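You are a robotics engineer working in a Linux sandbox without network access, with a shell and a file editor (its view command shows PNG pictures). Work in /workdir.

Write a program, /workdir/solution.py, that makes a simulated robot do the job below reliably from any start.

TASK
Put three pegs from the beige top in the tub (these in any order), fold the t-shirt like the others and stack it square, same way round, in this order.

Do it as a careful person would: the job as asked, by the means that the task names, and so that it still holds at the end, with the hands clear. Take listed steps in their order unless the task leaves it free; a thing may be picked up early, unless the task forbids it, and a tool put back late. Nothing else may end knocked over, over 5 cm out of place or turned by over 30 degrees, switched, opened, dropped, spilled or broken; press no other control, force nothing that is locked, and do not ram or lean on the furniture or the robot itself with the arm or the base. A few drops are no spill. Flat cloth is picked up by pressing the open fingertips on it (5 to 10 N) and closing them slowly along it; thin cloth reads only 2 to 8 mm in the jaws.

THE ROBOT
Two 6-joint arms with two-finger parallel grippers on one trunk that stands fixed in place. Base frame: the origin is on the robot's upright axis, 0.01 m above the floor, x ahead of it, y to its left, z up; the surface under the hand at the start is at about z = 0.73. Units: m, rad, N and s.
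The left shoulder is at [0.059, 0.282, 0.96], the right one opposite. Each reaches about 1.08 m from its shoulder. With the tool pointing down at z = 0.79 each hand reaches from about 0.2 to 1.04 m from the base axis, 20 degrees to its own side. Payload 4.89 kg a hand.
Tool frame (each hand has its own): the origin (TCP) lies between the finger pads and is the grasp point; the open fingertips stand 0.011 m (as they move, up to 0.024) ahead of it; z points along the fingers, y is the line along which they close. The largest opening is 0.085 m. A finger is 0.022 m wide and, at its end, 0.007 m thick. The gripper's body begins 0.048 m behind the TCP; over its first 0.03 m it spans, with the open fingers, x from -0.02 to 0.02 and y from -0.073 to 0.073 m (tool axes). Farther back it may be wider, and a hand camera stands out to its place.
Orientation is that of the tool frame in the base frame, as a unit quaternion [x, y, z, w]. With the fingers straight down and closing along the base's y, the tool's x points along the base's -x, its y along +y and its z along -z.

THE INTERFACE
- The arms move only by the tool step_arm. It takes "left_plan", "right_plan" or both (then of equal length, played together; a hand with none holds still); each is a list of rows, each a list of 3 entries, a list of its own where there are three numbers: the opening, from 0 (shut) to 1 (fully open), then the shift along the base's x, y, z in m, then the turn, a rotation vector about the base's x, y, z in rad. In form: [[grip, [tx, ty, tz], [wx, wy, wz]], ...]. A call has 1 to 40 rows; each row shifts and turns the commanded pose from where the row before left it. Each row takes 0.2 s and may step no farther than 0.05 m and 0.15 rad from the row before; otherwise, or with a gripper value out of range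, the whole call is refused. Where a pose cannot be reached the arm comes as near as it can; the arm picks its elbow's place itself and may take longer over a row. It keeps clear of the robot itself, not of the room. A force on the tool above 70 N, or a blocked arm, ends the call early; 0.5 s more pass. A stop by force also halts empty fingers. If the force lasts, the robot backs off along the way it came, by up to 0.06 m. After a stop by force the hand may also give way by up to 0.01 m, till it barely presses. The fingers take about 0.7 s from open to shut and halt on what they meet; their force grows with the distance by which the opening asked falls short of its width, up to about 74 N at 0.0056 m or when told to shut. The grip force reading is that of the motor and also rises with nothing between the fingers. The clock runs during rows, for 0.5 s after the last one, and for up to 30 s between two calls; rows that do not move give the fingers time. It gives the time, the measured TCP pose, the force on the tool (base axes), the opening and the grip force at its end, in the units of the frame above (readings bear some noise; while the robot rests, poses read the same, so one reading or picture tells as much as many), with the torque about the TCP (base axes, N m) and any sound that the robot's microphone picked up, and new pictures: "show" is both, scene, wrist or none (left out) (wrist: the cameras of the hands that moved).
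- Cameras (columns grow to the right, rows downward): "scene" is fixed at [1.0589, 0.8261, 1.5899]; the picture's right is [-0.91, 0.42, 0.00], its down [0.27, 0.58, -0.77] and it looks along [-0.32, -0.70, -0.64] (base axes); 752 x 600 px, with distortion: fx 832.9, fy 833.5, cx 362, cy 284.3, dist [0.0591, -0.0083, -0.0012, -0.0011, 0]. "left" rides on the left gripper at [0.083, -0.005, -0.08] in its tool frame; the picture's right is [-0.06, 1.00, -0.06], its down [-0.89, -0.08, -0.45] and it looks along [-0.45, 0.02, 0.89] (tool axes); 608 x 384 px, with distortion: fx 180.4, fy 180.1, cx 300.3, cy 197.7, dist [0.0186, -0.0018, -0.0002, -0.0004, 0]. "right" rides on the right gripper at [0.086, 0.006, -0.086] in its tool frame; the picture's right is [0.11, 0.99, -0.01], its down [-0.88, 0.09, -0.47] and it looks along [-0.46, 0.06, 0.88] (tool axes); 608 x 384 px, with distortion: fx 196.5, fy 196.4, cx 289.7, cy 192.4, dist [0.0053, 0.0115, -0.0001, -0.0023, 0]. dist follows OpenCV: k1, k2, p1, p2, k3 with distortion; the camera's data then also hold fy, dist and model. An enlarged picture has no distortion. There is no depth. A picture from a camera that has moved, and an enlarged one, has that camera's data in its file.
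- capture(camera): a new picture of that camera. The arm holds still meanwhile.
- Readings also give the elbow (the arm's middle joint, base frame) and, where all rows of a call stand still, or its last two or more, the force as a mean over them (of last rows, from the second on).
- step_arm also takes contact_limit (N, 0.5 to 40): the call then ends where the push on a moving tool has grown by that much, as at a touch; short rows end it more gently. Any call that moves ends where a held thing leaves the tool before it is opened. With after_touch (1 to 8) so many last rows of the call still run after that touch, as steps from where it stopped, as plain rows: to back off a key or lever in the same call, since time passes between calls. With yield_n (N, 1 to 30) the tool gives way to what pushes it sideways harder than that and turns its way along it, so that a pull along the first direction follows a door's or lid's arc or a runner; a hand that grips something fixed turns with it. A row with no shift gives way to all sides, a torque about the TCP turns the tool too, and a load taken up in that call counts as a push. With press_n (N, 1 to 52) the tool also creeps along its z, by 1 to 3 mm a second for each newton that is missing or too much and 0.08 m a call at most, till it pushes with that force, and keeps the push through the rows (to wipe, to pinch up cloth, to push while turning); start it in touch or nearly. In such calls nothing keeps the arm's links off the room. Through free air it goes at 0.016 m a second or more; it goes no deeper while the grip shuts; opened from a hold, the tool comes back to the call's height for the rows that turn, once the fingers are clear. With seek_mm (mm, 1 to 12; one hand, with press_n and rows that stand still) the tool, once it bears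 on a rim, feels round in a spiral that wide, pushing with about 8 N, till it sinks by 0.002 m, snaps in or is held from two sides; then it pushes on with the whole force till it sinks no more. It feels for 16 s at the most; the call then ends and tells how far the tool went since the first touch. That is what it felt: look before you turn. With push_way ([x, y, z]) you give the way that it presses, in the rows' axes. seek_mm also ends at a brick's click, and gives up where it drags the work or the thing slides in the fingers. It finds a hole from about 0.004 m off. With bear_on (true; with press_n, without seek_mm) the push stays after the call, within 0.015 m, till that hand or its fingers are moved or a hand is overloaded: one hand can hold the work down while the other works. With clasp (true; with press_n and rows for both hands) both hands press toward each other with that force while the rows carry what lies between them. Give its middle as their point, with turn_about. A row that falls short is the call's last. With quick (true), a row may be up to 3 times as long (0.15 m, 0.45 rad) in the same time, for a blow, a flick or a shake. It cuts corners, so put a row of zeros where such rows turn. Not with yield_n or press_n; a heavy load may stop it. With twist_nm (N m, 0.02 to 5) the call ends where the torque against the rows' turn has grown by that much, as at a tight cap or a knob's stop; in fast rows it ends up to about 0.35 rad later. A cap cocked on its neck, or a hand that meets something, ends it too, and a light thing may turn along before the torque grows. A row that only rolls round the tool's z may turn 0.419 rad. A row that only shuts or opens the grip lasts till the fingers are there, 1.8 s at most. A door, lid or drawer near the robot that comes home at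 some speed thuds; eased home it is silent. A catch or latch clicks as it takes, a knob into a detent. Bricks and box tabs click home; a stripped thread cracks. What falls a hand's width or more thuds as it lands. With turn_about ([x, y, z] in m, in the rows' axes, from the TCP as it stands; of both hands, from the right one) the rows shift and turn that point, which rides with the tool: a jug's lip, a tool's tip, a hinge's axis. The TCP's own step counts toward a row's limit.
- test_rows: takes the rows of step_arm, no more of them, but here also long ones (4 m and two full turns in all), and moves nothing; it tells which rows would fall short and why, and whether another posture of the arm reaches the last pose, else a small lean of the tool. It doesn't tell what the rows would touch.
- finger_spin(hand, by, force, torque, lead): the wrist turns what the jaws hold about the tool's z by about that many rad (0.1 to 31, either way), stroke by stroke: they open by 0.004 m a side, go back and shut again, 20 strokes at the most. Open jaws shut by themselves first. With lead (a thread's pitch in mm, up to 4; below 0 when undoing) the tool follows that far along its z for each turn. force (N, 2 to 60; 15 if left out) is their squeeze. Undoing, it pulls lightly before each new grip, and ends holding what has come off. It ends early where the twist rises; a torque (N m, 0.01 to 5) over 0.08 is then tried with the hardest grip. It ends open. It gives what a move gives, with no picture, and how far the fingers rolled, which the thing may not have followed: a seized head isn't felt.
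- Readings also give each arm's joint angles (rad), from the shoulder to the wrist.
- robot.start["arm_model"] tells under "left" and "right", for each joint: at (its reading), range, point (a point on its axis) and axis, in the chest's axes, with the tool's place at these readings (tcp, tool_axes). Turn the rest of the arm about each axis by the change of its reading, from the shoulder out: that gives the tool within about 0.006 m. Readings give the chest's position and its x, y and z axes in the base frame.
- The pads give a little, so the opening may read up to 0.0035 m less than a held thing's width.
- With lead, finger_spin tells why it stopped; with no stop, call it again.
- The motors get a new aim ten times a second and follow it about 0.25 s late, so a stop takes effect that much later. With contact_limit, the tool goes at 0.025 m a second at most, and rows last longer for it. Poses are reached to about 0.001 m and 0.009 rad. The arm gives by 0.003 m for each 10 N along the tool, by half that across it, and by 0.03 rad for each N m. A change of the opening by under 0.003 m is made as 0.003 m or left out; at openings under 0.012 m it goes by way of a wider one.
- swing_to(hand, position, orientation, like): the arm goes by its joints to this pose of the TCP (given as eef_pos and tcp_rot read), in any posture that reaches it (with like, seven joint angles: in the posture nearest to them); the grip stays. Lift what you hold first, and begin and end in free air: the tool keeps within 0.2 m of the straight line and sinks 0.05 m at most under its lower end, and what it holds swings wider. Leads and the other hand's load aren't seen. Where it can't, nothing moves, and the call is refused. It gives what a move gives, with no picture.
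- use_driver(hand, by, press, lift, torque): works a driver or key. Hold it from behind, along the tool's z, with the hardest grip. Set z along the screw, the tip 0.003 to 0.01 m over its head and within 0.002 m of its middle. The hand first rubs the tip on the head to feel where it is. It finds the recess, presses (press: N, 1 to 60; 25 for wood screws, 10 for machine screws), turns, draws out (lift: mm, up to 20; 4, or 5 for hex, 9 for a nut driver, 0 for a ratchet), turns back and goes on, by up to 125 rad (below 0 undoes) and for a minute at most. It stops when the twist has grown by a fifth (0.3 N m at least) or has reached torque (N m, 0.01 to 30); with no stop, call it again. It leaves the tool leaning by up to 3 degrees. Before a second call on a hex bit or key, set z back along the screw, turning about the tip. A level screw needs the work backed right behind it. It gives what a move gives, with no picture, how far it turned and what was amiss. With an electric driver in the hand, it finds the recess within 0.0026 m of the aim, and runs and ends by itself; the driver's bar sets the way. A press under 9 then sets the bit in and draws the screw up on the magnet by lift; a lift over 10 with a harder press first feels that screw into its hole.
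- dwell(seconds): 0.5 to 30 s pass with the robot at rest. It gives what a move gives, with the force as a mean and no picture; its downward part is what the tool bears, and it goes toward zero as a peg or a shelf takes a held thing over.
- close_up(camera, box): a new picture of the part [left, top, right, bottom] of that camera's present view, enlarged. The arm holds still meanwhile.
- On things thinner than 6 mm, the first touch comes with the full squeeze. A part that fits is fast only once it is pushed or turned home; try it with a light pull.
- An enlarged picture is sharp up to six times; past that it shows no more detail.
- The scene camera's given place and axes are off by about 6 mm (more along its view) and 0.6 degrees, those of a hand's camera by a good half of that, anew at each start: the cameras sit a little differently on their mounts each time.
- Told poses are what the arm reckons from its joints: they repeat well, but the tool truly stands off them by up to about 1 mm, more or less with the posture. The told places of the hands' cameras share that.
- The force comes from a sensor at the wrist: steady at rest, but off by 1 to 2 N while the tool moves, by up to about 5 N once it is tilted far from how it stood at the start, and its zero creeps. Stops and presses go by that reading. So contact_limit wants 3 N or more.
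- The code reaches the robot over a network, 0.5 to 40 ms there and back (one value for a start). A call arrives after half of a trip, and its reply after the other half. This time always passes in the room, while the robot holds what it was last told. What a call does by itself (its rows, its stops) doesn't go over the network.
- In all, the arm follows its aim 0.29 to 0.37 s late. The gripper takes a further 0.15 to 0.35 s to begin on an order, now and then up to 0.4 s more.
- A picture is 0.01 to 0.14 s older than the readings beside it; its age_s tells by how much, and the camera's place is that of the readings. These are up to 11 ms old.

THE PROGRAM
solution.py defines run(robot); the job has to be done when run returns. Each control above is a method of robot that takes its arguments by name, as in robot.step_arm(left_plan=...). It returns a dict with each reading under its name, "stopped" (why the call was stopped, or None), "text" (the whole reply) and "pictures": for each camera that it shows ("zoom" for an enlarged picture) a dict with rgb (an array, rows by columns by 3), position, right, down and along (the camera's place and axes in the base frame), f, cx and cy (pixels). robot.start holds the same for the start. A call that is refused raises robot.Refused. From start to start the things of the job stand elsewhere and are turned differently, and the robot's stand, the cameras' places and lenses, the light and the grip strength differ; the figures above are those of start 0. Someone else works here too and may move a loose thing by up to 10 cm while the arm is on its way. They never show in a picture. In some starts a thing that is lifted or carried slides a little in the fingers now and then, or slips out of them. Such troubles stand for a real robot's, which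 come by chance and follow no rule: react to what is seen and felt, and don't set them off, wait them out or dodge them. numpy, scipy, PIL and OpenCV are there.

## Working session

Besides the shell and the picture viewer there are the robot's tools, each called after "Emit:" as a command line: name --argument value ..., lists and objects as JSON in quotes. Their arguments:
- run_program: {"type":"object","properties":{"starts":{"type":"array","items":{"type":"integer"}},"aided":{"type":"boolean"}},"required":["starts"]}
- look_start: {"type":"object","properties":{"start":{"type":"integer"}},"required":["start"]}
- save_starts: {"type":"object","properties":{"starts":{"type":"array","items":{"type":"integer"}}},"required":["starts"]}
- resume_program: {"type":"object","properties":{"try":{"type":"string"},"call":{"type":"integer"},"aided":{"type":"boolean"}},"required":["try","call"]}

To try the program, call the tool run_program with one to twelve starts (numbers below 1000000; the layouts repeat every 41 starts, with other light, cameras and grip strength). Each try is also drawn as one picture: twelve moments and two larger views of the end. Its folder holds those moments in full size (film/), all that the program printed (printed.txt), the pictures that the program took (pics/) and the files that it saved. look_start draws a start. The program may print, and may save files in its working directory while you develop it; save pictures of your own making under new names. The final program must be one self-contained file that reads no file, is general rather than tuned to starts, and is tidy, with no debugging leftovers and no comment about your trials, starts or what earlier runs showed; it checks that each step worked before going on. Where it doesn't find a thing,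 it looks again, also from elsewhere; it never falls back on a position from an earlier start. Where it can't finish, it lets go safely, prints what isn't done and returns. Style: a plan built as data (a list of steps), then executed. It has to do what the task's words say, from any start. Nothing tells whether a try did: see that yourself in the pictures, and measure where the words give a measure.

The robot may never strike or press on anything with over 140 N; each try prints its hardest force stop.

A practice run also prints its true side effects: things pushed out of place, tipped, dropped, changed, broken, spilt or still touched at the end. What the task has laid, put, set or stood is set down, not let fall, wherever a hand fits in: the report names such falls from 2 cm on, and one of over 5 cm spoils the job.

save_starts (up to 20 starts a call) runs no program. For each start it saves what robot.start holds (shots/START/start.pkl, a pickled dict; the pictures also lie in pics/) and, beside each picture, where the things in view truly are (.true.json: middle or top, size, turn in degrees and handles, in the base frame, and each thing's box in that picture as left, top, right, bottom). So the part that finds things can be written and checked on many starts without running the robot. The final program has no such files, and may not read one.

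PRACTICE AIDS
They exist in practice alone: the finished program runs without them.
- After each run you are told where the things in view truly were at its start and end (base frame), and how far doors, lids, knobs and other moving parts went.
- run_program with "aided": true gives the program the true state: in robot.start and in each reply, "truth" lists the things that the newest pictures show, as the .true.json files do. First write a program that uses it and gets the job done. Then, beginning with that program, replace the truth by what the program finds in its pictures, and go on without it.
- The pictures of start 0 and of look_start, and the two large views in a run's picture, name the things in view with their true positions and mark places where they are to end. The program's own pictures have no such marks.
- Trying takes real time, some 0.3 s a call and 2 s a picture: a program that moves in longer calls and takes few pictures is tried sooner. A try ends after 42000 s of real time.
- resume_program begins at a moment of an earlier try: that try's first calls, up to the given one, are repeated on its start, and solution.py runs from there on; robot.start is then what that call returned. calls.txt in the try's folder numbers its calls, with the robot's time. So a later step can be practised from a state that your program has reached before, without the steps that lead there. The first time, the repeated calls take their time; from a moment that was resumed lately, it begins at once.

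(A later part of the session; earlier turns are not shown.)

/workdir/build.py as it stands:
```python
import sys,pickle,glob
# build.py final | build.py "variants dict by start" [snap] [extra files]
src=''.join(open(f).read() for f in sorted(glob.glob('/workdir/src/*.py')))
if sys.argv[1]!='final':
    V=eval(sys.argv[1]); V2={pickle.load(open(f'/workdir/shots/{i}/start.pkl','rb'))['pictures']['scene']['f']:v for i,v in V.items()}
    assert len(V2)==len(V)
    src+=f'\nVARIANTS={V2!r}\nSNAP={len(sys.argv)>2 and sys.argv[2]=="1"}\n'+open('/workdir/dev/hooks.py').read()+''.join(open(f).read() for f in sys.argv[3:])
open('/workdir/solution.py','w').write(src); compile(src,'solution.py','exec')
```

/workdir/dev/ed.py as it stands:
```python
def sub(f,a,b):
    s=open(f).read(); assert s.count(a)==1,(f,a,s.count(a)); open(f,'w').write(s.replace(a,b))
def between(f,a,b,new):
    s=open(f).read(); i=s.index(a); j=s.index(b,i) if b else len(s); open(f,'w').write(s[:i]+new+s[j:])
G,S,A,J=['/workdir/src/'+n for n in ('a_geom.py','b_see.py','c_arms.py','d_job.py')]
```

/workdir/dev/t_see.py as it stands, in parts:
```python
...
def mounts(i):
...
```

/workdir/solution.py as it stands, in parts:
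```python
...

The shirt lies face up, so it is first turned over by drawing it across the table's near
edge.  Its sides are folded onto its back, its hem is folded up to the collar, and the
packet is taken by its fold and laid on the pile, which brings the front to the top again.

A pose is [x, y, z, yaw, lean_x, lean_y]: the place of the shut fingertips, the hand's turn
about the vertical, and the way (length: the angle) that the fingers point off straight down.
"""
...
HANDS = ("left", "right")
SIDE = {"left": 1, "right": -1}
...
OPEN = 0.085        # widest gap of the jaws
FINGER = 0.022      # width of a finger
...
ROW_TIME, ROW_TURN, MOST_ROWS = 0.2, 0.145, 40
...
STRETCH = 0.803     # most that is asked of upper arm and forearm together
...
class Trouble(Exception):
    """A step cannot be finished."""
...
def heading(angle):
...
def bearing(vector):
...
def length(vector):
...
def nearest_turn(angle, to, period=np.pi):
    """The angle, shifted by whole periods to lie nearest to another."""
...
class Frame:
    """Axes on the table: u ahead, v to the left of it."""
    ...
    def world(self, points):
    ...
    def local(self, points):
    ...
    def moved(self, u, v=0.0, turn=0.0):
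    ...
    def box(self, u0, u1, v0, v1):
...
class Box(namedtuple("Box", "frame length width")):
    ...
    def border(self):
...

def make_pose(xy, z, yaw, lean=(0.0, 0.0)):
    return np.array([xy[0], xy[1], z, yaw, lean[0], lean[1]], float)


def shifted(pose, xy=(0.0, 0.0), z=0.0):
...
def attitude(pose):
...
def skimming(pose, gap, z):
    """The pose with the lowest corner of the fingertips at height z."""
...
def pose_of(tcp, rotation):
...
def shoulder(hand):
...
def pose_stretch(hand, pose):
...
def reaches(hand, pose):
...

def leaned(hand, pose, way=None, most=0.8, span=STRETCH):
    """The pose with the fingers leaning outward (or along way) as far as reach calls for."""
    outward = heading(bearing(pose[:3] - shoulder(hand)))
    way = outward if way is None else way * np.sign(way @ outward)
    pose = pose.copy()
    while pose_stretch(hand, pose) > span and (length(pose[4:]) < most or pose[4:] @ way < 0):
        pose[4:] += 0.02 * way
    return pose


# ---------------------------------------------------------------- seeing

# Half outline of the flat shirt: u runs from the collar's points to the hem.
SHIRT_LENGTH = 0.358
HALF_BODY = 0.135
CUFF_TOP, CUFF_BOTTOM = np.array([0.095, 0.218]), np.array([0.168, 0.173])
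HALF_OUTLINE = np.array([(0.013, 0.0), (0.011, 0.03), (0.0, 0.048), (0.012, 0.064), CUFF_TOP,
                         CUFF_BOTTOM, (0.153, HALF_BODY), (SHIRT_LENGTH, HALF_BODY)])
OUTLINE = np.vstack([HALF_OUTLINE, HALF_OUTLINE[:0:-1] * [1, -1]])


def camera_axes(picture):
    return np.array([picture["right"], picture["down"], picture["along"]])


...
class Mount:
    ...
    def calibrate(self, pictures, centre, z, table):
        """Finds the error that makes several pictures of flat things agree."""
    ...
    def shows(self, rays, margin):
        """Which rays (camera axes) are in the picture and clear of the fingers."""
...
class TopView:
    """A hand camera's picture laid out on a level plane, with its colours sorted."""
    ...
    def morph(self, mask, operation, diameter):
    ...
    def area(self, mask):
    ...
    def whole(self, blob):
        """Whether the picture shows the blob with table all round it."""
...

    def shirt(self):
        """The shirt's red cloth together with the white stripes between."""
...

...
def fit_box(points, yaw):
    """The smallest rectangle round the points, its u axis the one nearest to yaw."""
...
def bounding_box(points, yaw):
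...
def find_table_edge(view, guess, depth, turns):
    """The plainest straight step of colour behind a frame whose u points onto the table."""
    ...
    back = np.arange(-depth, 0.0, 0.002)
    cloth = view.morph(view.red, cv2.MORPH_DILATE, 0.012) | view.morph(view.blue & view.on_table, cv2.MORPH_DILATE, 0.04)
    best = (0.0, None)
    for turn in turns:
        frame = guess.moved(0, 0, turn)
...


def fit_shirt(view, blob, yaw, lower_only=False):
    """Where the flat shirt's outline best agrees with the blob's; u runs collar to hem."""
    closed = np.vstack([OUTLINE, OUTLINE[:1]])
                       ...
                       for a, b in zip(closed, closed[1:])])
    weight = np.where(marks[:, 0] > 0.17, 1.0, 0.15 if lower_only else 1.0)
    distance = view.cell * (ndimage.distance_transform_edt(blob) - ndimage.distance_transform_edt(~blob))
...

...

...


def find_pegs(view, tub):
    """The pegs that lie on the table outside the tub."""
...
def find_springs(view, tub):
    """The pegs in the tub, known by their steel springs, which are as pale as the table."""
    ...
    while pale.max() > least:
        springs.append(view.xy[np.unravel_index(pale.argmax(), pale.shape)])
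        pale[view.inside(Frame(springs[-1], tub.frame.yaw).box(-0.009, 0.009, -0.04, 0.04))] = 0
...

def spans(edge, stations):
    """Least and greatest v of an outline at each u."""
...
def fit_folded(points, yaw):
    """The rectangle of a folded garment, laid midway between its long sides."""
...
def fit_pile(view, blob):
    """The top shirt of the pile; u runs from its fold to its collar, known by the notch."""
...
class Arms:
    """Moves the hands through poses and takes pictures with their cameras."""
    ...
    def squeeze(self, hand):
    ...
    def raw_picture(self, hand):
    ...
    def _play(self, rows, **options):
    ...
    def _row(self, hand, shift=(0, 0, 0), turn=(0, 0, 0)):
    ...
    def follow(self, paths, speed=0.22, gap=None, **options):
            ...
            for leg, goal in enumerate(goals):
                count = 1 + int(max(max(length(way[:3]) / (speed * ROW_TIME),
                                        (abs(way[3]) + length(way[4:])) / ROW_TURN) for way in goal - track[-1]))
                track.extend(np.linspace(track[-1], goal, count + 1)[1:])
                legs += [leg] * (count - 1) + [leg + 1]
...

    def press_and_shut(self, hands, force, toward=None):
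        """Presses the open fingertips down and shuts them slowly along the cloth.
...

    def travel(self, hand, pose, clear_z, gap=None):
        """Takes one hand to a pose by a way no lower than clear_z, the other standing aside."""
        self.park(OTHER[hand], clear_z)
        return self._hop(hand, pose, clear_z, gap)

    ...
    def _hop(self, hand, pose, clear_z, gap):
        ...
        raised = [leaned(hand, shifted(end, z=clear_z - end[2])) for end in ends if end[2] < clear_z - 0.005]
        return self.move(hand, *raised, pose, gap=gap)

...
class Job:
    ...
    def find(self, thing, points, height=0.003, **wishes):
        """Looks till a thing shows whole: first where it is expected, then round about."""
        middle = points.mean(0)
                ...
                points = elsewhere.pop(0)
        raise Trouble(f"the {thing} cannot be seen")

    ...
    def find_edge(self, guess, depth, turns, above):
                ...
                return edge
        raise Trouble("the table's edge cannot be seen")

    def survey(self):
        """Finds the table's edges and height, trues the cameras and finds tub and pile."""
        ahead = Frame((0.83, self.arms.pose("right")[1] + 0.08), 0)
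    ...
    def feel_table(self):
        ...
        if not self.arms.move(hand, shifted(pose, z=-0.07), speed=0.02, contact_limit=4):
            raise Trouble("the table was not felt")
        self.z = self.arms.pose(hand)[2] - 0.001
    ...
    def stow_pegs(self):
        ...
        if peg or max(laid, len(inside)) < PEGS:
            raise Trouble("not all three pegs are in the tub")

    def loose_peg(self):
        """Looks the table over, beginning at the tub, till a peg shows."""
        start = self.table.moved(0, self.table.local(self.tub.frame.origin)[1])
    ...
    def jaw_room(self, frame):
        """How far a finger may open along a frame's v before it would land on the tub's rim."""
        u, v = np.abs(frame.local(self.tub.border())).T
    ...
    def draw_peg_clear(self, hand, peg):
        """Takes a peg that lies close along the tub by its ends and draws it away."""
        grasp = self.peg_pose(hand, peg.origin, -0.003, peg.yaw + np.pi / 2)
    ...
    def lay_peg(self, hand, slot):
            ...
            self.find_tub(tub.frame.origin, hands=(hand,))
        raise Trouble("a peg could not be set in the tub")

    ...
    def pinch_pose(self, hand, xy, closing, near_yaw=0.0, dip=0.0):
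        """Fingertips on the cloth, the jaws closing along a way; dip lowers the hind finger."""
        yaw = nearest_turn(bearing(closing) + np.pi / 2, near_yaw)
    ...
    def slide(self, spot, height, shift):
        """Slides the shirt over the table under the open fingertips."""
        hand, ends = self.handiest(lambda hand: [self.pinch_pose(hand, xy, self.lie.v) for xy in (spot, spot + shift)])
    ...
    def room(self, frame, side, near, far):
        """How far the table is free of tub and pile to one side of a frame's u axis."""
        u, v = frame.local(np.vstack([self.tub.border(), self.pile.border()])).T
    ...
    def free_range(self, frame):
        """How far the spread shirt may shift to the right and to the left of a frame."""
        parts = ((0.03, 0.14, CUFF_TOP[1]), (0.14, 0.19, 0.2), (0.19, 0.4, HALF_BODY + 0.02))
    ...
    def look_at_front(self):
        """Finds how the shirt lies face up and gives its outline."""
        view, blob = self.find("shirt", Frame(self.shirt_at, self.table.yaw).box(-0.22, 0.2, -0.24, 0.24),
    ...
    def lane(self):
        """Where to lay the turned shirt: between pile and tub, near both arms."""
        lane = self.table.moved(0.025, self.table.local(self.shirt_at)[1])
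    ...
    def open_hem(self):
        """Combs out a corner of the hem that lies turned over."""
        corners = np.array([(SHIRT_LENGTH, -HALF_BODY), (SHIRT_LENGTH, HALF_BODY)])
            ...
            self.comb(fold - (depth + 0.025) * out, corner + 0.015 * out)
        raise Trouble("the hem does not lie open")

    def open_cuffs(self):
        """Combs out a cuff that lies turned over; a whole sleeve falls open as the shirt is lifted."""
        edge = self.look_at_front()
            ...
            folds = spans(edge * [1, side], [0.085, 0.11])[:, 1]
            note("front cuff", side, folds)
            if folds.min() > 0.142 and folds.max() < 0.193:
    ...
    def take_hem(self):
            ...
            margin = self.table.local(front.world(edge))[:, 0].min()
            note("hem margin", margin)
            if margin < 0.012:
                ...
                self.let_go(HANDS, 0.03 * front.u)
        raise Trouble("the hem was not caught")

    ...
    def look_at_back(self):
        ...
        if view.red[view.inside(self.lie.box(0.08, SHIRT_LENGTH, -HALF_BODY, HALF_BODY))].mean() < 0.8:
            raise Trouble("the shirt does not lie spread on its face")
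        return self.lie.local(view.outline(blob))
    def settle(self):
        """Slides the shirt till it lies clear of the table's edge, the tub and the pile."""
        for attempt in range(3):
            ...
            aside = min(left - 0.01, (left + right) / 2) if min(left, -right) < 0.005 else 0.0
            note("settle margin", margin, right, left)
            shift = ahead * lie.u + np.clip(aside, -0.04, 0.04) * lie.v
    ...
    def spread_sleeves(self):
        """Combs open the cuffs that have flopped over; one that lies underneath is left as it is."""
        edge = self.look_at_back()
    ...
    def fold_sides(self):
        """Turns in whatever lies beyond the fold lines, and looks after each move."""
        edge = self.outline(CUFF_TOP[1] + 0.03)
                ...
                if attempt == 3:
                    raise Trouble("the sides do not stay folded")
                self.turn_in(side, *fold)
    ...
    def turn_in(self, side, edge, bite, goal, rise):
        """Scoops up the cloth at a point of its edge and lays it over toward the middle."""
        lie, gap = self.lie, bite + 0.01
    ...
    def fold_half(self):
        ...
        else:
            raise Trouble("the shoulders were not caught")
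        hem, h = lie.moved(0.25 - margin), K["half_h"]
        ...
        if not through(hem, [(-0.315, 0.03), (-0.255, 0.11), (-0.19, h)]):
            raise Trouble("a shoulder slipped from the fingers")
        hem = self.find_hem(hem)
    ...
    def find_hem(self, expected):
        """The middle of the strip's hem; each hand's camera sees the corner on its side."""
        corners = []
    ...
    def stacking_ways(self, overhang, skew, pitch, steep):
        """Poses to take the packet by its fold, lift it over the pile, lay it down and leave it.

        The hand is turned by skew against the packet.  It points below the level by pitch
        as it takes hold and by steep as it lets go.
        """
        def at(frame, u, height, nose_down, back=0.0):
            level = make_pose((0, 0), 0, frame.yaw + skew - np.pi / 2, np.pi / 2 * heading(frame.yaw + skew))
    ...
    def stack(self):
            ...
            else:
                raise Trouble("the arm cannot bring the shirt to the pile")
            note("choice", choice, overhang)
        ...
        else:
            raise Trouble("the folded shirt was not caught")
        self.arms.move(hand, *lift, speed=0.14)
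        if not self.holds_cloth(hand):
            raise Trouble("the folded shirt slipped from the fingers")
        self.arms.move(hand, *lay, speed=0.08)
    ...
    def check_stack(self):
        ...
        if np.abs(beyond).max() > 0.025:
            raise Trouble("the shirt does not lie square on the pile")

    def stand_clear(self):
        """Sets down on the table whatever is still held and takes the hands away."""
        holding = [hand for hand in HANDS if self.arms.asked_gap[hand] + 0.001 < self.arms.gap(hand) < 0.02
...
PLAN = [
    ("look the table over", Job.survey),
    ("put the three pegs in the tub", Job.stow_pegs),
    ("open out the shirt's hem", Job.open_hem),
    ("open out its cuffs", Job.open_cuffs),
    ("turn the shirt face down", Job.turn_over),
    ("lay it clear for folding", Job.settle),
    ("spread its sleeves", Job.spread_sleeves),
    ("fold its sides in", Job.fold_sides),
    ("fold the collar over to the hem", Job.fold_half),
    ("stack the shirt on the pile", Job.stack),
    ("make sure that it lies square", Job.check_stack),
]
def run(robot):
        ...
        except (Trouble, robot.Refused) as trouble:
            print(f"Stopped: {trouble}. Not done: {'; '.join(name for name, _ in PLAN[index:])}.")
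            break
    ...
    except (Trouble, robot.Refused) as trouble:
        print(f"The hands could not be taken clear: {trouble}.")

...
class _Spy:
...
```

Emit:
resume_program --try "024_start5" --call 106

```text
start 5: the program ran to its end; ended at 226 s after 21 calls; force stops 0; side effects: none; picture: runs/032_start5/film.png
truly, at the start (base frame, m): peg middle [0.754, 0.026, 0.755], turned -99.0 degrees; shirt tub top [0.874, 0.124, 0.754], turned -97.0 degrees; peg middle [0.705, 0.074, 0.755], turned -79.0 degrees; peg middle [0.769, 0.179, 0.755], turned -67.0 degrees; striped t-shirt middle [0.848, -0.172, 0.752], its own corners (two of the hem, then the upper outer ends) [[0.663, -0.054, 0.762], [0.672, -0.313, 0.755], [0.945, -0.377, 0.753], [0.926, 0.041, 0.752]], the middle of its top edge [1.008, -0.164, 0.752], 100% lying open; folded blue t-shirt middle [0.746, -0.5, 0.779]; folded green t-shirt middle [0.747, -0.508, 0.759]; tub middle [0.874, 0.124, 0.766], turned -97.0 degrees
truly, at the end (base frame, m): peg middle [0.898, 0.118, 0.759], turned -98.0 degrees; shirt tub top [0.874, 0.124, 0.754], turned -97.0 degrees; peg middle [0.879, 0.121, 0.759], turned -97.0 degrees; peg middle [0.854, 0.124, 0.759], turned -96.0 degrees; striped t-shirt middle [0.834, -0.152, 0.757], its own corners (two of the hem, then the upper outer ends) [[1.01, -0.138, 0.764], [1.004, -0.171, 0.764], [0.757, -0.113, 0.78], [0.757, -0.196, 0.765]], the middle of its top edge [0.675, -0.14, 0.752], 54% lying open; folded blue t-shirt middle [0.746, -0.5, 0.779]; folded green t-shirt middle [0.747, -0.508, 0.759]
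```

Emit:
resume_program --try "024_start14" --call 104

```text
start 14: the program ran to its end; ended at 220 s after 23 calls; force stops 0; side effects: none; picture: runs/033_start14/film.png
truly, at the start (base frame, m): peg middle [0.746, 0.271, 0.744], turned -87.0 degrees; shirt tub top [0.857, 0.244, 0.743], turned -67.0 degrees; peg middle [0.664, 0.209, 0.744], turned -84.0 degrees; peg middle [0.75, 0.185, 0.744], turned -122.0 degrees; striped t-shirt middle [0.865, -0.064, 0.742], its own corners (two of the hem, then the upper outer ends) [[0.666, 0.045, 0.741], [0.709, -0.221, 0.742], [0.99, -0.247, 0.741], [0.891, 0.014, 0.763]], the middle of its top edge [1.022, -0.029, 0.74], 97% lying open; tub middle [0.857, 0.244, 0.754], turned -67.0 degrees
truly, at the end (base frame, m): peg middle [0.883, 0.253, 0.747], turned -67.0 degrees; shirt tub top [0.857, 0.244, 0.743], turned -67.0 degrees; peg middle [0.863, 0.245, 0.747], turned -67.0 degrees; peg middle [0.839, 0.236, 0.747], turned -67.0 degrees; striped t-shirt middle [0.857, -0.062, 0.746], its own corners (two of the hem, then the upper outer ends) [[1.029, -0.026, 0.753], [1.033, -0.062, 0.754], [0.772, -0.037, 0.764], [0.787, -0.118, 0.753]], the middle of its top edge [0.697, -0.078, 0.74], 52% lying open
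```

```bash
cd /workdir && grep "^strip\|SHORT" runs/03[0-3]_*/log.txt | cut -c6-200; rm -f pics/m0.png; python3 dev/sides.py 0.85 030 031 032 033
```

```text
030_start17/log.txt:strip sleeve_fold [[-119, 64], [-196, 69], [-130, 70], [-131, 81], [-129, 89]]
030_start17/log.txt:strip sleeve_fold [[-76, 62], [-80, 68], [-67, 71], [-106, 80], [-133, 85]]
030_start17/log.txt:SHORT right [-0.001 -0.001  0.009] [0.33, 1.585, 0.0, 0.031, 1.937, 2.32, 0.195] [0.46, -0.2752, 0.954] 0.817 
030_start17/log.txt:SHORT right [ 0.002 -0.04  -0.047] [0.335, 1.583, 0.0, 0.037, 1.936, 2.321, 0.202] [0.4591, -0.2739, 0.9541] 0.817 
030_start17/log.txt:strip hem_fold [[-72, 64], [-75, 70], [-71, 71], [-79, 81], [-74, 86]]
031_start6/log.txt:strip sleeve_fold [[-115, 72], [-181, 75], [-133, 71], [-134, 101], [-131, 126]]
031_start6/log.txt:strip hem_fold [[-114, 71], [-181, 75], [-133, 76], [-134, 84], [-131, 77]]
031_start6/log.txt:strip sleeve_fold [[-81, 68], [-83, 75], [-77, 77], [-114, 83], [-121, 72]]
031_start6/log.txt:SHORT right [ 0.001 -0.02  -0.059] [0.349, 1.604, 0.0, 0.019, 1.822, 2.354, 0.267] [0.4569, -0.2681, 0.946] 0.817 
031_start6/log.txt:strip hem_fold [[-84, 66], [-86, 74], [-80, 76], [-81, 85], [-73, 75]]
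032_start5/log.txt:strip sleeve_fold [[-123, 78], [-199, 77], [-129, 76], [-131, 75], [-130, 73]]
032_start5/log.txt:strip sleeve_fold [[-76, 72], [-76, 74], [-73, 74], [-72, 74], [-69, 71]]
033_start14/log.txt:strip sleeve_fold [[-121, 72], [-206, 74], [-130, 73], [-130, 76], [-128, 73]]
033_start14/log.txt:strip sleeve_fold [[-76, 68], [-76, 72], [-71, 71], [-72, 74], [-69, 70]]
```

View /workdir/pics/m0.png

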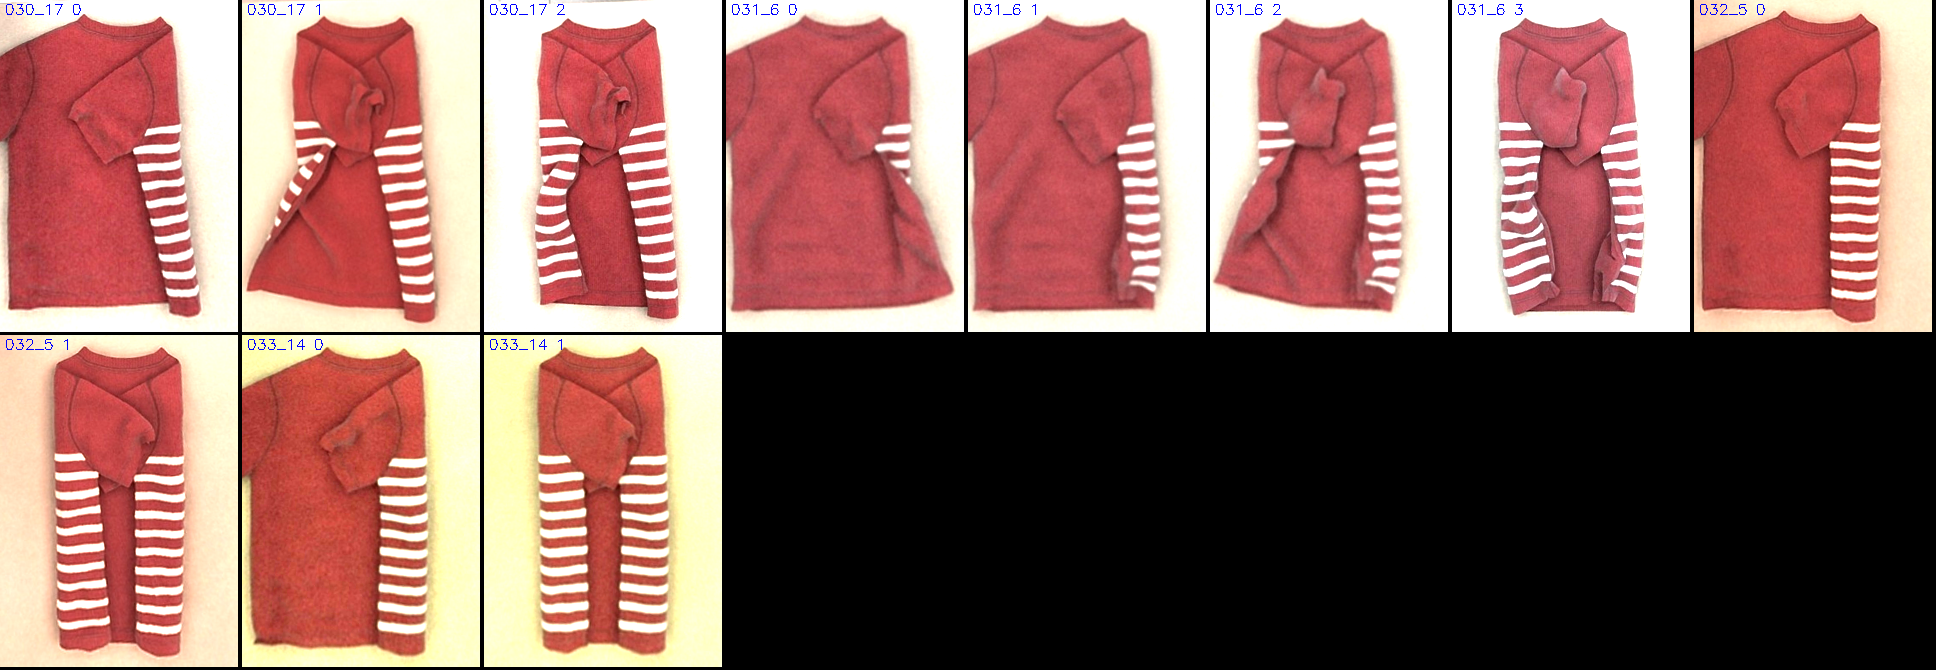

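```bash
cd /workdir && cp -r src old/src_033 && cat > src/d_job.py <<'E'


# ---------------------------------------------------------------- the job

PEGS = 3
TUB_HEIGHT = 0.03
PILE_HEIGHT = 0.036
HEM_GRIP = HALF_BODY - 0.02     # each hand holds the hem this far from its middle
CUFF_GRIP = 0.118               # a cuff is taken this far down the shirt, near its top corner
OPEN_CUFF = 0.193               # an open sleeve reaches at least this far from the middle
SLIDE_OFF = 0.035               # opened fingers slide this far to leave the hem
OVERHANG = 0.046                # the folded shirt is slid this far over the table's edge


class Job:
    """What is known of the table and the things on it, and the steps of the work."""

    def __init__(self, robot):
        self.arms = Arms(robot)
        self.z = 0.74           # the table's height, until it has been felt
        self.table = None       # origin on the near edge, u across the table
        self.shirt_at = None    # the middle of the shirt while it lies face up
        self.tub = None
        self.pile = None
        self.lie = None         # how the shirt lies: origin at its collar or fold, u to its hem
        self.packet = None      # the folded shirt

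    # ------------------------------------------------------------ looking

    def travel(self, hand, pose, gap=None):
        self.arms.travel(hand, pose, self.z + 0.09, gap)

    def view(self, hand, points, height, zoom=True):
        """A top view of the region round the points, taken from where the hand is."""
        z, centre = self.z + height, (points.min(0) + points.max(0)) / 2
        picture = self.arms.picture(hand, points if zoom else None, z)
        half = np.ptp(points, axis=0).max() / 2 + 0.1
        return TopView(picture, self.arms.mounts[hand], centre, z, half, table=self.table)

    def look(self, points, height=0.003, zoom=True, **wishes):
        """The same, taken from above the points."""
        hand, pose = self.arms.viewpoint(points, self.z + height, **wishes)
        self.travel(hand, pose)
        return self.view(hand, points, height, zoom)

    def find(self, thing, points, height=0.003, **wishes):
        """Looks till a thing shows whole: first where it is expected, then round about."""
        middle = points.mean(0)
        elsewhere = [Frame(middle, 0).box(-0.2, 0.2, y - 0.25, y + 0.25) for y in (0, 0.2, -0.2)]
        for attempt in range(6):
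            view = self.look(points, height, zoom=attempt == 0, **wishes)
            blob = getattr(view, thing)()
            if view.whole(blob):
                return view, blob
            wishes = {"hands": wishes.get("hands", HANDS)}
            if blob is not None:
                points = bounding_box(view.xy[blob], 0.0).corners(0.05)
            elif elsewhere:
                points = elsewhere.pop(0)
        raise Trouble(f"the {thing} cannot be seen")

    def find_tub(self, near, **wishes):
        region = Frame(near, self.table.yaw).box(-0.1, 0.1, -0.1, 0.1)
        view, blob = self.find("tub", region, TUB_HEIGHT, **wishes)
        self.tub = fit_box(view.outline(blob), self.tub.frame.yaw if self.tub else self.table.yaw)
        return view

    def find_pile(self, near):
        region = Frame(near, self.table.yaw).box(-0.14, 0.14, -0.14, 0.14)
        self.pile = fit_pile(*self.find("pile", region, PILE_HEIGHT - 0.006, hands=("right",)))

    def find_edge(self, guess, depth, turns, above):
        region = guess.box(-depth, 0.02, -0.22, 0.22)
        for rise in (0.26, 0.34, 0.42):
            view = self.look(region, 0, zoom=False, above=above, lowest=rise)
            edge = find_table_edge(view, guess, depth, turns)
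            if edge:
                return edge
        raise Trouble("the table's edge cannot be seen")

    def survey(self):
        """Finds the table's edges and height, trues the cameras and finds tub and pile."""
        ahead = Frame((0.83, self.arms.pose("right")[1] + 0.08), 0)
        view, blob = self.find("shirt", ahead.box(-0.26, 0.24, -0.3, 0.3))
        self.shirt_at = view.xy[blob].mean(0)
        hem = Frame((view.xy[blob][:, 0].min(), self.shirt_at[1]), 0)
        turns = np.radians(np.arange(-25, 25.1, 0.5))
        self.table = self.find_edge(hem.moved(0.06), 0.2, turns, hem.at(0.04, 0))
        self.feel_table()
        for hand in HANDS:
            self.true_camera(hand)
        self.table = self.find_edge(self.table.moved(0.04), 0.1, turns / 5, self.table.at(0.04, 0))
        by_wall = self.table.moved(0.25, -0.42, np.pi / 2)
        self.arms.fence = self.find_edge(by_wall, 0.3, [0], self.table.at(0.2, -0.2))
        note("fence", self.table.local(self.arms.fence.origin))
        self.find_pile(self.shirt_at - 0.32 * self.table.v)
        self.find_tub(self.shirt_at + 0.29 * self.table.v)

    def feel_table(self):
        """Touches a bare spot to learn the table's height."""
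        view = self.look(self.table.box(0, 0.2, 0, 0.36), zoom=False)
        room = ndimage.distance_transform_edt(view.bare()) * view.cell
        detour = np.linalg.norm(view.xy - self.table.at(0.05, 0.2), axis=-1)
        spot = view.peak(np.minimum(room, 0.045) - 0.1 * detour)
        hand, (pose,) = handiest(lambda hand: [make_pose(spot, self.z + 0.035, 0)])
        self.travel(hand, pose, gap=0.0)
        if not self.arms.move(hand, shifted(pose, z=-0.07), speed=0.02, contact_limit=4):
            raise Trouble("the table was not felt")
        self.z = self.arms.pose(hand)[2] - 0.001

    def true_camera(self, hand):
        """Looks at one place from four sides to learn how the camera really sits."""
        centre = self.table.at(0.1, 0.08 if hand == "left" else -0.02)
        region = Frame(centre, self.table.yaw).box(-0.07, 0.07, -0.11, 0.11)
        pictures = []
        for yaw, lowest in ((-1.6, 0.24), (-0.5, 0.38), (0.5, 0.2), (1.6, 0.3)):
            self.travel(*self.arms.viewpoint(region, self.z, (hand,), yaws=[yaw * SIDE[hand]], lowest=lowest))
            pictures.append(self.arms.raw_picture(hand))
        self.arms.mounts[hand].calibrate(pictures, centre, self.z + 0.005, self.table)

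    # ------------------------------------------------------------ pegs

    def stow_pegs(self):
        """Lays pegs side by side in the tub till all three show in it."""
        laid = 0
        for _ in range(10):
            inside = find_springs(self.find_tub(self.tub.frame.origin), self.tub)
            note("springs", len(inside), "laid", laid)
            if min(laid, len(inside)) >= PEGS:
                return
            peg = self.loose_peg()
            if peg is None:
                break
            hand = min(HANDS, key=lambda hand: max(length(place - shoulder(hand)[:2])
                                                   for place in (peg.origin, self.tub.frame.origin)))
            taken = self.tub.frame.local(inside)[:, 0]
            slot = max((0.021, 0.0, -0.021), key=lambda u: np.abs(taken - u).min(initial=0.014))
            if self.take_peg(hand, peg) and self.lay_peg(hand, slot):
                laid += 1
        if peg or max(laid, len(inside)) < PEGS:
            raise Trouble("not all three pegs are in the tub")

    def loose_peg(self):
        """Looks the table over, beginning at the tub, till a peg shows."""
        beside = self.table.moved(0, self.table.local(self.tub.frame.origin)[1])
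        for u, v in ((0.1, -0.08), (0.1, 0.08), (0.28, -0.14), (0.3, 0.08), (0.1, -0.28), (0.3, -0.32)):
            view = self.look(beside.moved(u, v).box(-0.11, 0.11, -0.13, 0.13), 0.008)
            pegs = [peg for peg in find_pegs(view, self.tub) if beside.local(peg.origin)[1] < 0.22]
            if pegs:
                return max(pegs, key=lambda peg: length(peg.origin - self.tub.frame.origin))
        return None

    def peg_pose(self, hand, xy, height, yaw):
        yaw = nearest_turn(yaw, -SIDE[hand] * 0.9)
        pose = leaned(hand, make_pose(xy, self.z + 0.06, yaw), heading(yaw), most=0.3)
        pose[2] = self.z + height + FINGER / 2 * np.sin(length(pose[4:]))
        return leaned(hand, pose)

    def take_peg(self, hand, peg):
        """Looks again from close above, then takes the peg; tells whether it is held."""
        for _ in range(3):
            over = leaned(hand, shifted(self.peg_pose(hand, peg.origin, 0, peg.yaw), z=0.09))
            self.travel(hand, over, gap=0.026)
            bars = find_pegs(self.view(hand, peg.box(-0.06, 0.06, -0.08, 0.08), 0.008), self.tub)
            if not bars:
                return False
            expected = peg.origin
            peg = min(bars, key=lambda bar: length(bar.origin - expected))
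            if length(peg.origin - expected) < 0.008:
                break
        if self.jaw_room(peg) < 0.009 and self.jaw_room(peg.moved(0, 0, np.pi / 2)) > OPEN / 2:
            self.draw_peg_clear(hand, peg)
            return False
        grasp = self.peg_pose(hand, peg.origin, 0.003, peg.yaw)
        self.shut_on_peg(hand, grasp, np.clip(2 * self.jaw_room(peg) - 0.006, 0.019, 0.026), 0.007)
        self.arms.move(hand, leaned(hand, shifted(grasp, z=0.042)), speed=0.12)
        return self.holds_peg(hand)

    def jaw_room(self, frame):
        """How far a finger may open along a frame's v before it would land on the tub's rim."""
        u, v = np.abs(frame.local(self.tub.border())).T
        return np.min(v, where=u < FINGER / 2 + 0.002, initial=0.1) - 0.011

    def shut_on_peg(self, hand, grasp, gap, shut):
        self.arms.move(hand, shifted(grasp, z=0.038), gap=gap)
        self.arms.move(hand, grasp, speed=0.025, contact_limit=6)
        if self.arms.pose(hand)[2] < grasp[2] + 0.005:
            self.arms.set_jaws([hand], shut)

    def draw_peg_clear(self, hand, peg):
        """Takes a peg that lies close along the tub by its ends and draws it away."""
        grasp = self.peg_pose(hand, peg.origin, -0.003, peg.yaw + np.pi / 2)
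        self.shut_on_peg(hand, grasp, OPEN, 0.064)
        away = -0.022 * np.sign(peg.local(self.tub.frame.origin)[1]) * peg.v
        self.arms.move(hand, shifted(self.arms.pose(hand), away, 0.001), speed=0.05)
        self.let_go([hand], gap=OPEN)

    def holds_peg(self, hand):
        return 0.0075 < self.arms.gap(hand) < 0.02 and self.arms.squeeze(hand) > 3

    def lay_peg(self, hand, slot):
        """Carries the peg low over the rim and, if the tub is still there, sets it on its floor."""
        for _ in range(4):
            tub = self.tub
            rest = self.peg_pose(hand, tub.frame.at(slot, 0), 0.008, tub.frame.yaw + np.pi / 2)
            over = leaned(hand, shifted(rest, z=0.037))
            self.arms.move(hand, over)
            if not self.holds_peg(hand):
                return False
            view = self.view(hand, tub.corners(0.04), TUB_HEIGHT, zoom=False)
            yellow = view.morph(view.yellow, cv2.MORPH_OPEN, 0.012)
            within = view.area(yellow & view.inside(tub.corners()))
            astray = view.area(yellow & ~view.inside(tub.corners(0.008)))
            note("yellow", within, astray)
            if within > 0.001 and astray < 0.1 * within:
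                self.arms.move(hand, rest, speed=0.025, contact_limit=4)
                if self.arms.pose(hand)[2] < rest[2] + 0.015:
                    self.arms.set_jaws([hand], 0.019)
                    self.arms.move(hand, over, speed=0.12)
                    return True
                self.arms.move(hand, over, speed=0.12)
            self.find_tub(tub.frame.origin, hands=(hand,))
        raise Trouble("a peg could not be set in the tub")

    # ------------------------------------------------------------ handling cloth

    def pinch_pose(self, hand, xy, closing, near_yaw=0.0, dip=0.0):
        """Fingertips on the cloth, the jaws closing along a way; dip lowers the hind finger."""
        yaw = nearest_turn(bearing(closing) + np.pi / 2, near_yaw)
        pose = make_pose(xy, self.z + 0.004, yaw, dip * closing)
        pose = leaned(hand, pose, heading(yaw), span=EASY_STRETCH)
        return leaned(hand, shifted(pose, z=FINGER / 2 * np.sin(length(pose[4:]))), most=1.0)

    def pinch(self, poses, gap, toward):
        """Scoops up an edge of the cloth with each hand at its pose; tells whether all hold some."""
        empty = list(poses)
        if len(poses) == 1:
            self.travel(empty[0], shifted(poses[empty[0]], z=0.025), gap=gap)
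        else:
            for hand in HANDS:
                self.arms.park(hand, self.z + 0.09)
            self.arms.follow({hand: [leaned(hand, shifted(poses[hand], z=0.08))] for hand in HANDS}, gap=gap)
        for force in (6, 8, 10):
            self.arms.follow({hand: [shifted(poses[hand], z=0.006)] for hand in empty})
            self.arms.press_and_shut(empty, force, toward)
            empty = [hand for hand in empty if not self.holds_cloth(hand)]
            if not empty:
                return True
            gap += 0.006
            self.arms.follow({hand: [shifted(pose, z=0.025) for pose in (self.arms.pose(hand), poses[hand])]
                              for hand in empty})
            self.arms.set_jaws(empty, gap)
        self.let_go(list(poses))
        return False

    def holds_cloth(self, *hands):
        return all(0.001 < self.arms.gap(hand) < 0.015 and self.arms.squeeze(hand) > 0.6 for hand in hands)

    def let_go(self, hands, slide=None, height=0.005, gap=0.018):
        """Opens the jaws and rises; a slide at some height off the cloth's edge uncurls that edge."""
        self.arms.set_jaws(hands, gap)
        paths = {}
        for hand in hands:
            off = self.arms.pose(hand)
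            if slide is not None:
                off = skimming(leaned(hand, shifted(off, slide)), gap, self.z + height)
            paths[hand] = [off, leaned(hand, shifted(off, z=0.06), most=1.0)]
        self.arms.follow(paths, speed=0.12)

    def slide(self, spot, height, shift):
        """Slides the shirt over the table under the open fingertips."""
        lie = self.lie
        hand, ends = handiest(lambda hand: [self.pinch_pose(hand, xy, lie.v) for xy in (spot, spot + shift)])
        lean = max((pose[4:] for pose in ends), key=length)
        over = make_pose(spot, self.z + height, nearest_turn(lie.yaw, 0), lean)
        self.travel(hand, over, gap=0.07)
        self.arms.move(hand, shifted(over, z=-height - 0.01), speed=0.025, contact_limit=3)
        end = shifted(self.arms.pose(hand), shift)
        self.arms.move(hand, end, leaned(hand, shifted(end, z=0.06)), speed=0.07)
        self.lie = Frame(lie.origin + shift, lie.yaw)

    def comb(self, *ends):
        """Draws the fingertips along just above the flat shirt, which rolls open a flap lying on it."""
        ends = self.lie.world(ends)
        upright = [make_pose(xy, self.z, nearest_turn(bearing(ends[1] - ends[0]), 0)) for xy in ends]
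        hand, poses = handiest(lambda hand: [leaned(hand, pose, span=EASY_STRETCH) for pose in upright])
        first, last = (skimming(pose, 0.012, self.z + 0.0082) for pose in poses)
        self.travel(hand, shifted(first, z=0.03), gap=0.012)
        self.arms.move(hand, first, last, leaned(hand, shifted(last, z=0.06)), speed=0.1)

    def comb_cuff(self, side, begin, end):
        end = min(end, self.room(self.lie, side, 0.08, 0.15) - 0.02)
        self.comb((0.108, side * begin), (0.115, side * end))

    def room(self, frame, side, near, far):
        """How far the table is free of tub and pile to one side of a frame's u axis."""
        u, v = frame.local(np.vstack([self.tub.border(), self.pile.border()])).T
        return np.min(side * v, where=(u > near) & (u < far) & (side * v > 0), initial=0.3)

    def free_range(self, frame):
        """How far the spread shirt may shift to the right and to the left of a frame."""
        parts = ((0.03, 0.14, CUFF_TOP[1]), (0.14, 0.19, 0.2), (0.19, 0.4, HALF_BODY + 0.02))
        return [side * min(self.room(frame, side, near, far) - half for near, far, half in parts)
                for side in (-1, 1)]

    # ------------------------------------------------------------ turning the shirt over

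    def look_at_front(self):
        """Finds how the shirt lies face up and gives its outline."""
        region = Frame(self.shirt_at, self.table.yaw).box(-0.22, 0.2, -0.24, 0.24)
        view, blob = self.find("shirt", region, above=self.shirt_at - 0.1 * self.table.u)
        self.shirt_at = view.xy[blob].mean(0)
        self.lie = fit_shirt(view, blob, self.table.yaw + np.pi)
        return self.lie.local(view.outline(blob))

    def open_hem(self):
        """Combs out a corner of the hem that lies turned over."""
        corners = np.array([(SHIRT_LENGTH, -HALF_BODY), (SHIRT_LENGTH, HALF_BODY)])
        for _ in range(4):
            edge = self.look_at_front()
            folds = [edge[np.linalg.norm(edge - corner, axis=1).argmin()] for corner in corners]
            corner, fold = max(zip(corners, folds), key=lambda pair: length(pair[0] - pair[1]))
            depth = length(corner - fold)
            note("corner", depth)
            if depth < 0.028:
                return
            out = (corner - fold) / depth
            self.comb(fold - (depth + 0.025) * out, corner + 0.015 * out)
        raise Trouble("the hem does not lie open")

    def open_cuffs(self):
        """Combs out a cuff that lies turned over; a whole sleeve falls open as the shirt is lifted."""
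        edge = self.look_at_front()
        for side, _ in product((1, -1), range(2)):
            folds = spans(edge * [1, side], [0.085, 0.11])[:, 1]
            if folds.min() > 0.142 and folds.max() < OPEN_CUFF:
                note("front cuff", side, folds)
                self.comb_cuff(side, 2 * folds.min() - CUFF_TOP[1] - 0.017, 0.21)
                edge = self.look_at_front()

    def take_hem(self):
        """Lifts the hem a little with a hand near each of its corners."""
        for _ in range(4):
            edge, lie = self.look_at_front(), self.lie
            margin = self.table.local(lie.world(edge))[:, 0].min()
            note("hem margin", margin)
            if margin < 0.012:
                self.slide(lie.at(0.15, 0), 0.025, (0.03 - margin) * self.table.u)
                continue
            poses = {}
            for hand in HANDS:
                v = -SIDE[hand] * HEM_GRIP
                spot = lie.at(spans(edge[:, ::-1], [v])[0, 1] - 0.005, v)
                poses[hand] = self.pinch_pose(hand, spot, -lie.u, -SIDE[hand] * np.pi / 2, dip=0.06)
            if self.pinch(poses, 0.03, -lie.u):
                self.arms.follow({hand: [shifted(poses[hand], z=0.07)] for hand in HANDS}, speed=0.15)
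                if self.holds_cloth(*HANDS):
                    return
                back = {hand: [shifted(poses[hand], 0.02 * lie.u, 0.012)] for hand in HANDS}
                self.arms.follow(back, speed=0.1)
                self.let_go(HANDS, SLIDE_OFF * lie.u)
        raise Trouble("the hem was not caught")

    def lane(self):
        """Where to lay the turned shirt: between pile and tub, near both arms."""
        lane = self.table.moved(0.025, self.table.local(self.shirt_at)[1])
        right, left = self.free_range(lane)
        note("lane", right, left)
        return lane.moved(0, max(left - 0.035, min(left - 0.01, (left + right) / 2)))

    def turn_over(self):
        """Hangs the shirt by its hem before the table's edge and draws it back on, face down."""
        def at(hand, u, height):
            place, yaw = lane.at(u, SIDE[hand] * HEM_GRIP), lane.yaw - SIDE[hand] * np.pi / 2
            return leaned(hand, make_pose(place, self.z + height, yaw))

        def through(stations, speed):
            self.arms.follow({hand: [at(hand, *station) for station in stations] for hand in HANDS}, speed)

        self.take_hem()
        lane, end = self.lane(), SHIRT_LENGTH - 0.028
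        while end > 0.2 and not all(reaches(hand, at(hand, end + SLIDE_OFF, 0.02)) for hand in HANDS):
            end -= 0.005
        through([(0.055, 0.15), (0.025, 0.3), (-0.105, 0.37), (-0.095, 0.22)], 0.2)
        through([(0.025, 0.2), (0.155, 0.124), (end - 0.03, 0.03), (end, 0.016)], 0.08)
        self.let_go(HANDS, SLIDE_OFF * lane.u)
        self.lie = lane.moved(end + 0.028 - SHIRT_LENGTH)

    def look_at_back(self):
        """Finds how the turned shirt lies and gives its outline; only its front has stripes."""
        view, blob = self.find("shirt", self.lie.world(OUTLINE * [1.15, 1.1] - [0.03, 0]))
        self.lie = fit_shirt(view, blob, self.lie.yaw)
        if view.red[view.inside(self.lie.box(0.08, SHIRT_LENGTH, -HALF_BODY, HALF_BODY))].mean() < 0.8:
            raise Trouble("the shirt does not lie spread on its face")
        return self.lie.local(view.outline(blob))

    def settle(self):
        """Slides the shirt till it lies clear of the table's edge, the tub and the pile."""
        for attempt in range(3):
            edge, lie = self.look_at_back(), self.lie
            margin = self.table.local(lie.at(0, np.array([-0.06, 0.06])))[:, 0].min()
            right, left = self.free_range(lie.moved(max(0.02 - margin, 0)))
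            ahead = 0.025 - margin if margin < 0.008 else 0.0
            aside = min(left - 0.01, (left + right) / 2) if min(left, -right) < 0.005 else 0.0
            note("settle margin", margin, right, left)
            shift = ahead * lie.u + np.clip(aside, -0.04, 0.04) * lie.v
            if length(shift) < 0.012 or attempt == 2:
                return edge
            self.slide(lie.at(0.175, 0) + 0.07 * shift / length(shift), 0.015, shift)

    def spread_sleeves(self):
        """Combs open the cuffs that have flopped over; one that lies underneath is left as it is."""
        edge = self.look_at_back()
        for side in (1, -1):
            for reach in (0.145, 0.21, 0.21):
                note("cuff", side, spans(edge * [1, side], [0.11, 0.135])[:, 1])
                if (spans(edge * [1, side], [0.11, 0.135])[:, 1] > [OPEN_CUFF, OPEN_CUFF - 0.015]).all():
                    break
                before = self.lie
                self.comb_cuff(side, 0.1, reach)
                edge = self.look_at_back()
                dragged = side * before.local(self.lie.at(0.11, 0))[1]
                note("dragged", dragged)
                if dragged > 0.015:
                    edge = self.settle()
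                    break

    # ------------------------------------------------------------ folding

    def outline(self, half_width):
        """The outline of the shirt at its full length, in the frame it lies in."""
        view, blob = self.find("shirt", self.lie.box(-0.03, 0.39, -half_width, half_width), 0.008,
                               above=self.lie.at(0.16, 0), lowest=0.3)
        edge = self.lie.local(view.outline(blob))
        hem = edge[edge[:, 0] > 0.3, 1]
        if not hem.min(initial=0) < 0 < hem.max(initial=0):
            raise Trouble("the shirt no longer lies straight")
        return edge

    def fold_sides(self):
        """Turns in whatever lies beyond the fold lines, and looks after each move."""
        edge = self.outline(CUFF_TOP[1] + 0.03)
        for side, part in product((1, -1), (self.sleeve_fold, self.hem_fold)):
            for attempt in range(4):
                fold = part(side, edge * [1, side])
                if fold is None:
                    break
                if attempt == 3:
                    raise Trouble("the sides do not stay folded")
                self.turn_in(side, *fold)
                edge = self.outline(np.abs(edge[:, 1]).max() + 0.03)
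                note("strip", part.__name__, np.round(1000 * spans(edge, (0.04, 0.11, 0.18, 0.26, 0.33))).astype(int).tolist())
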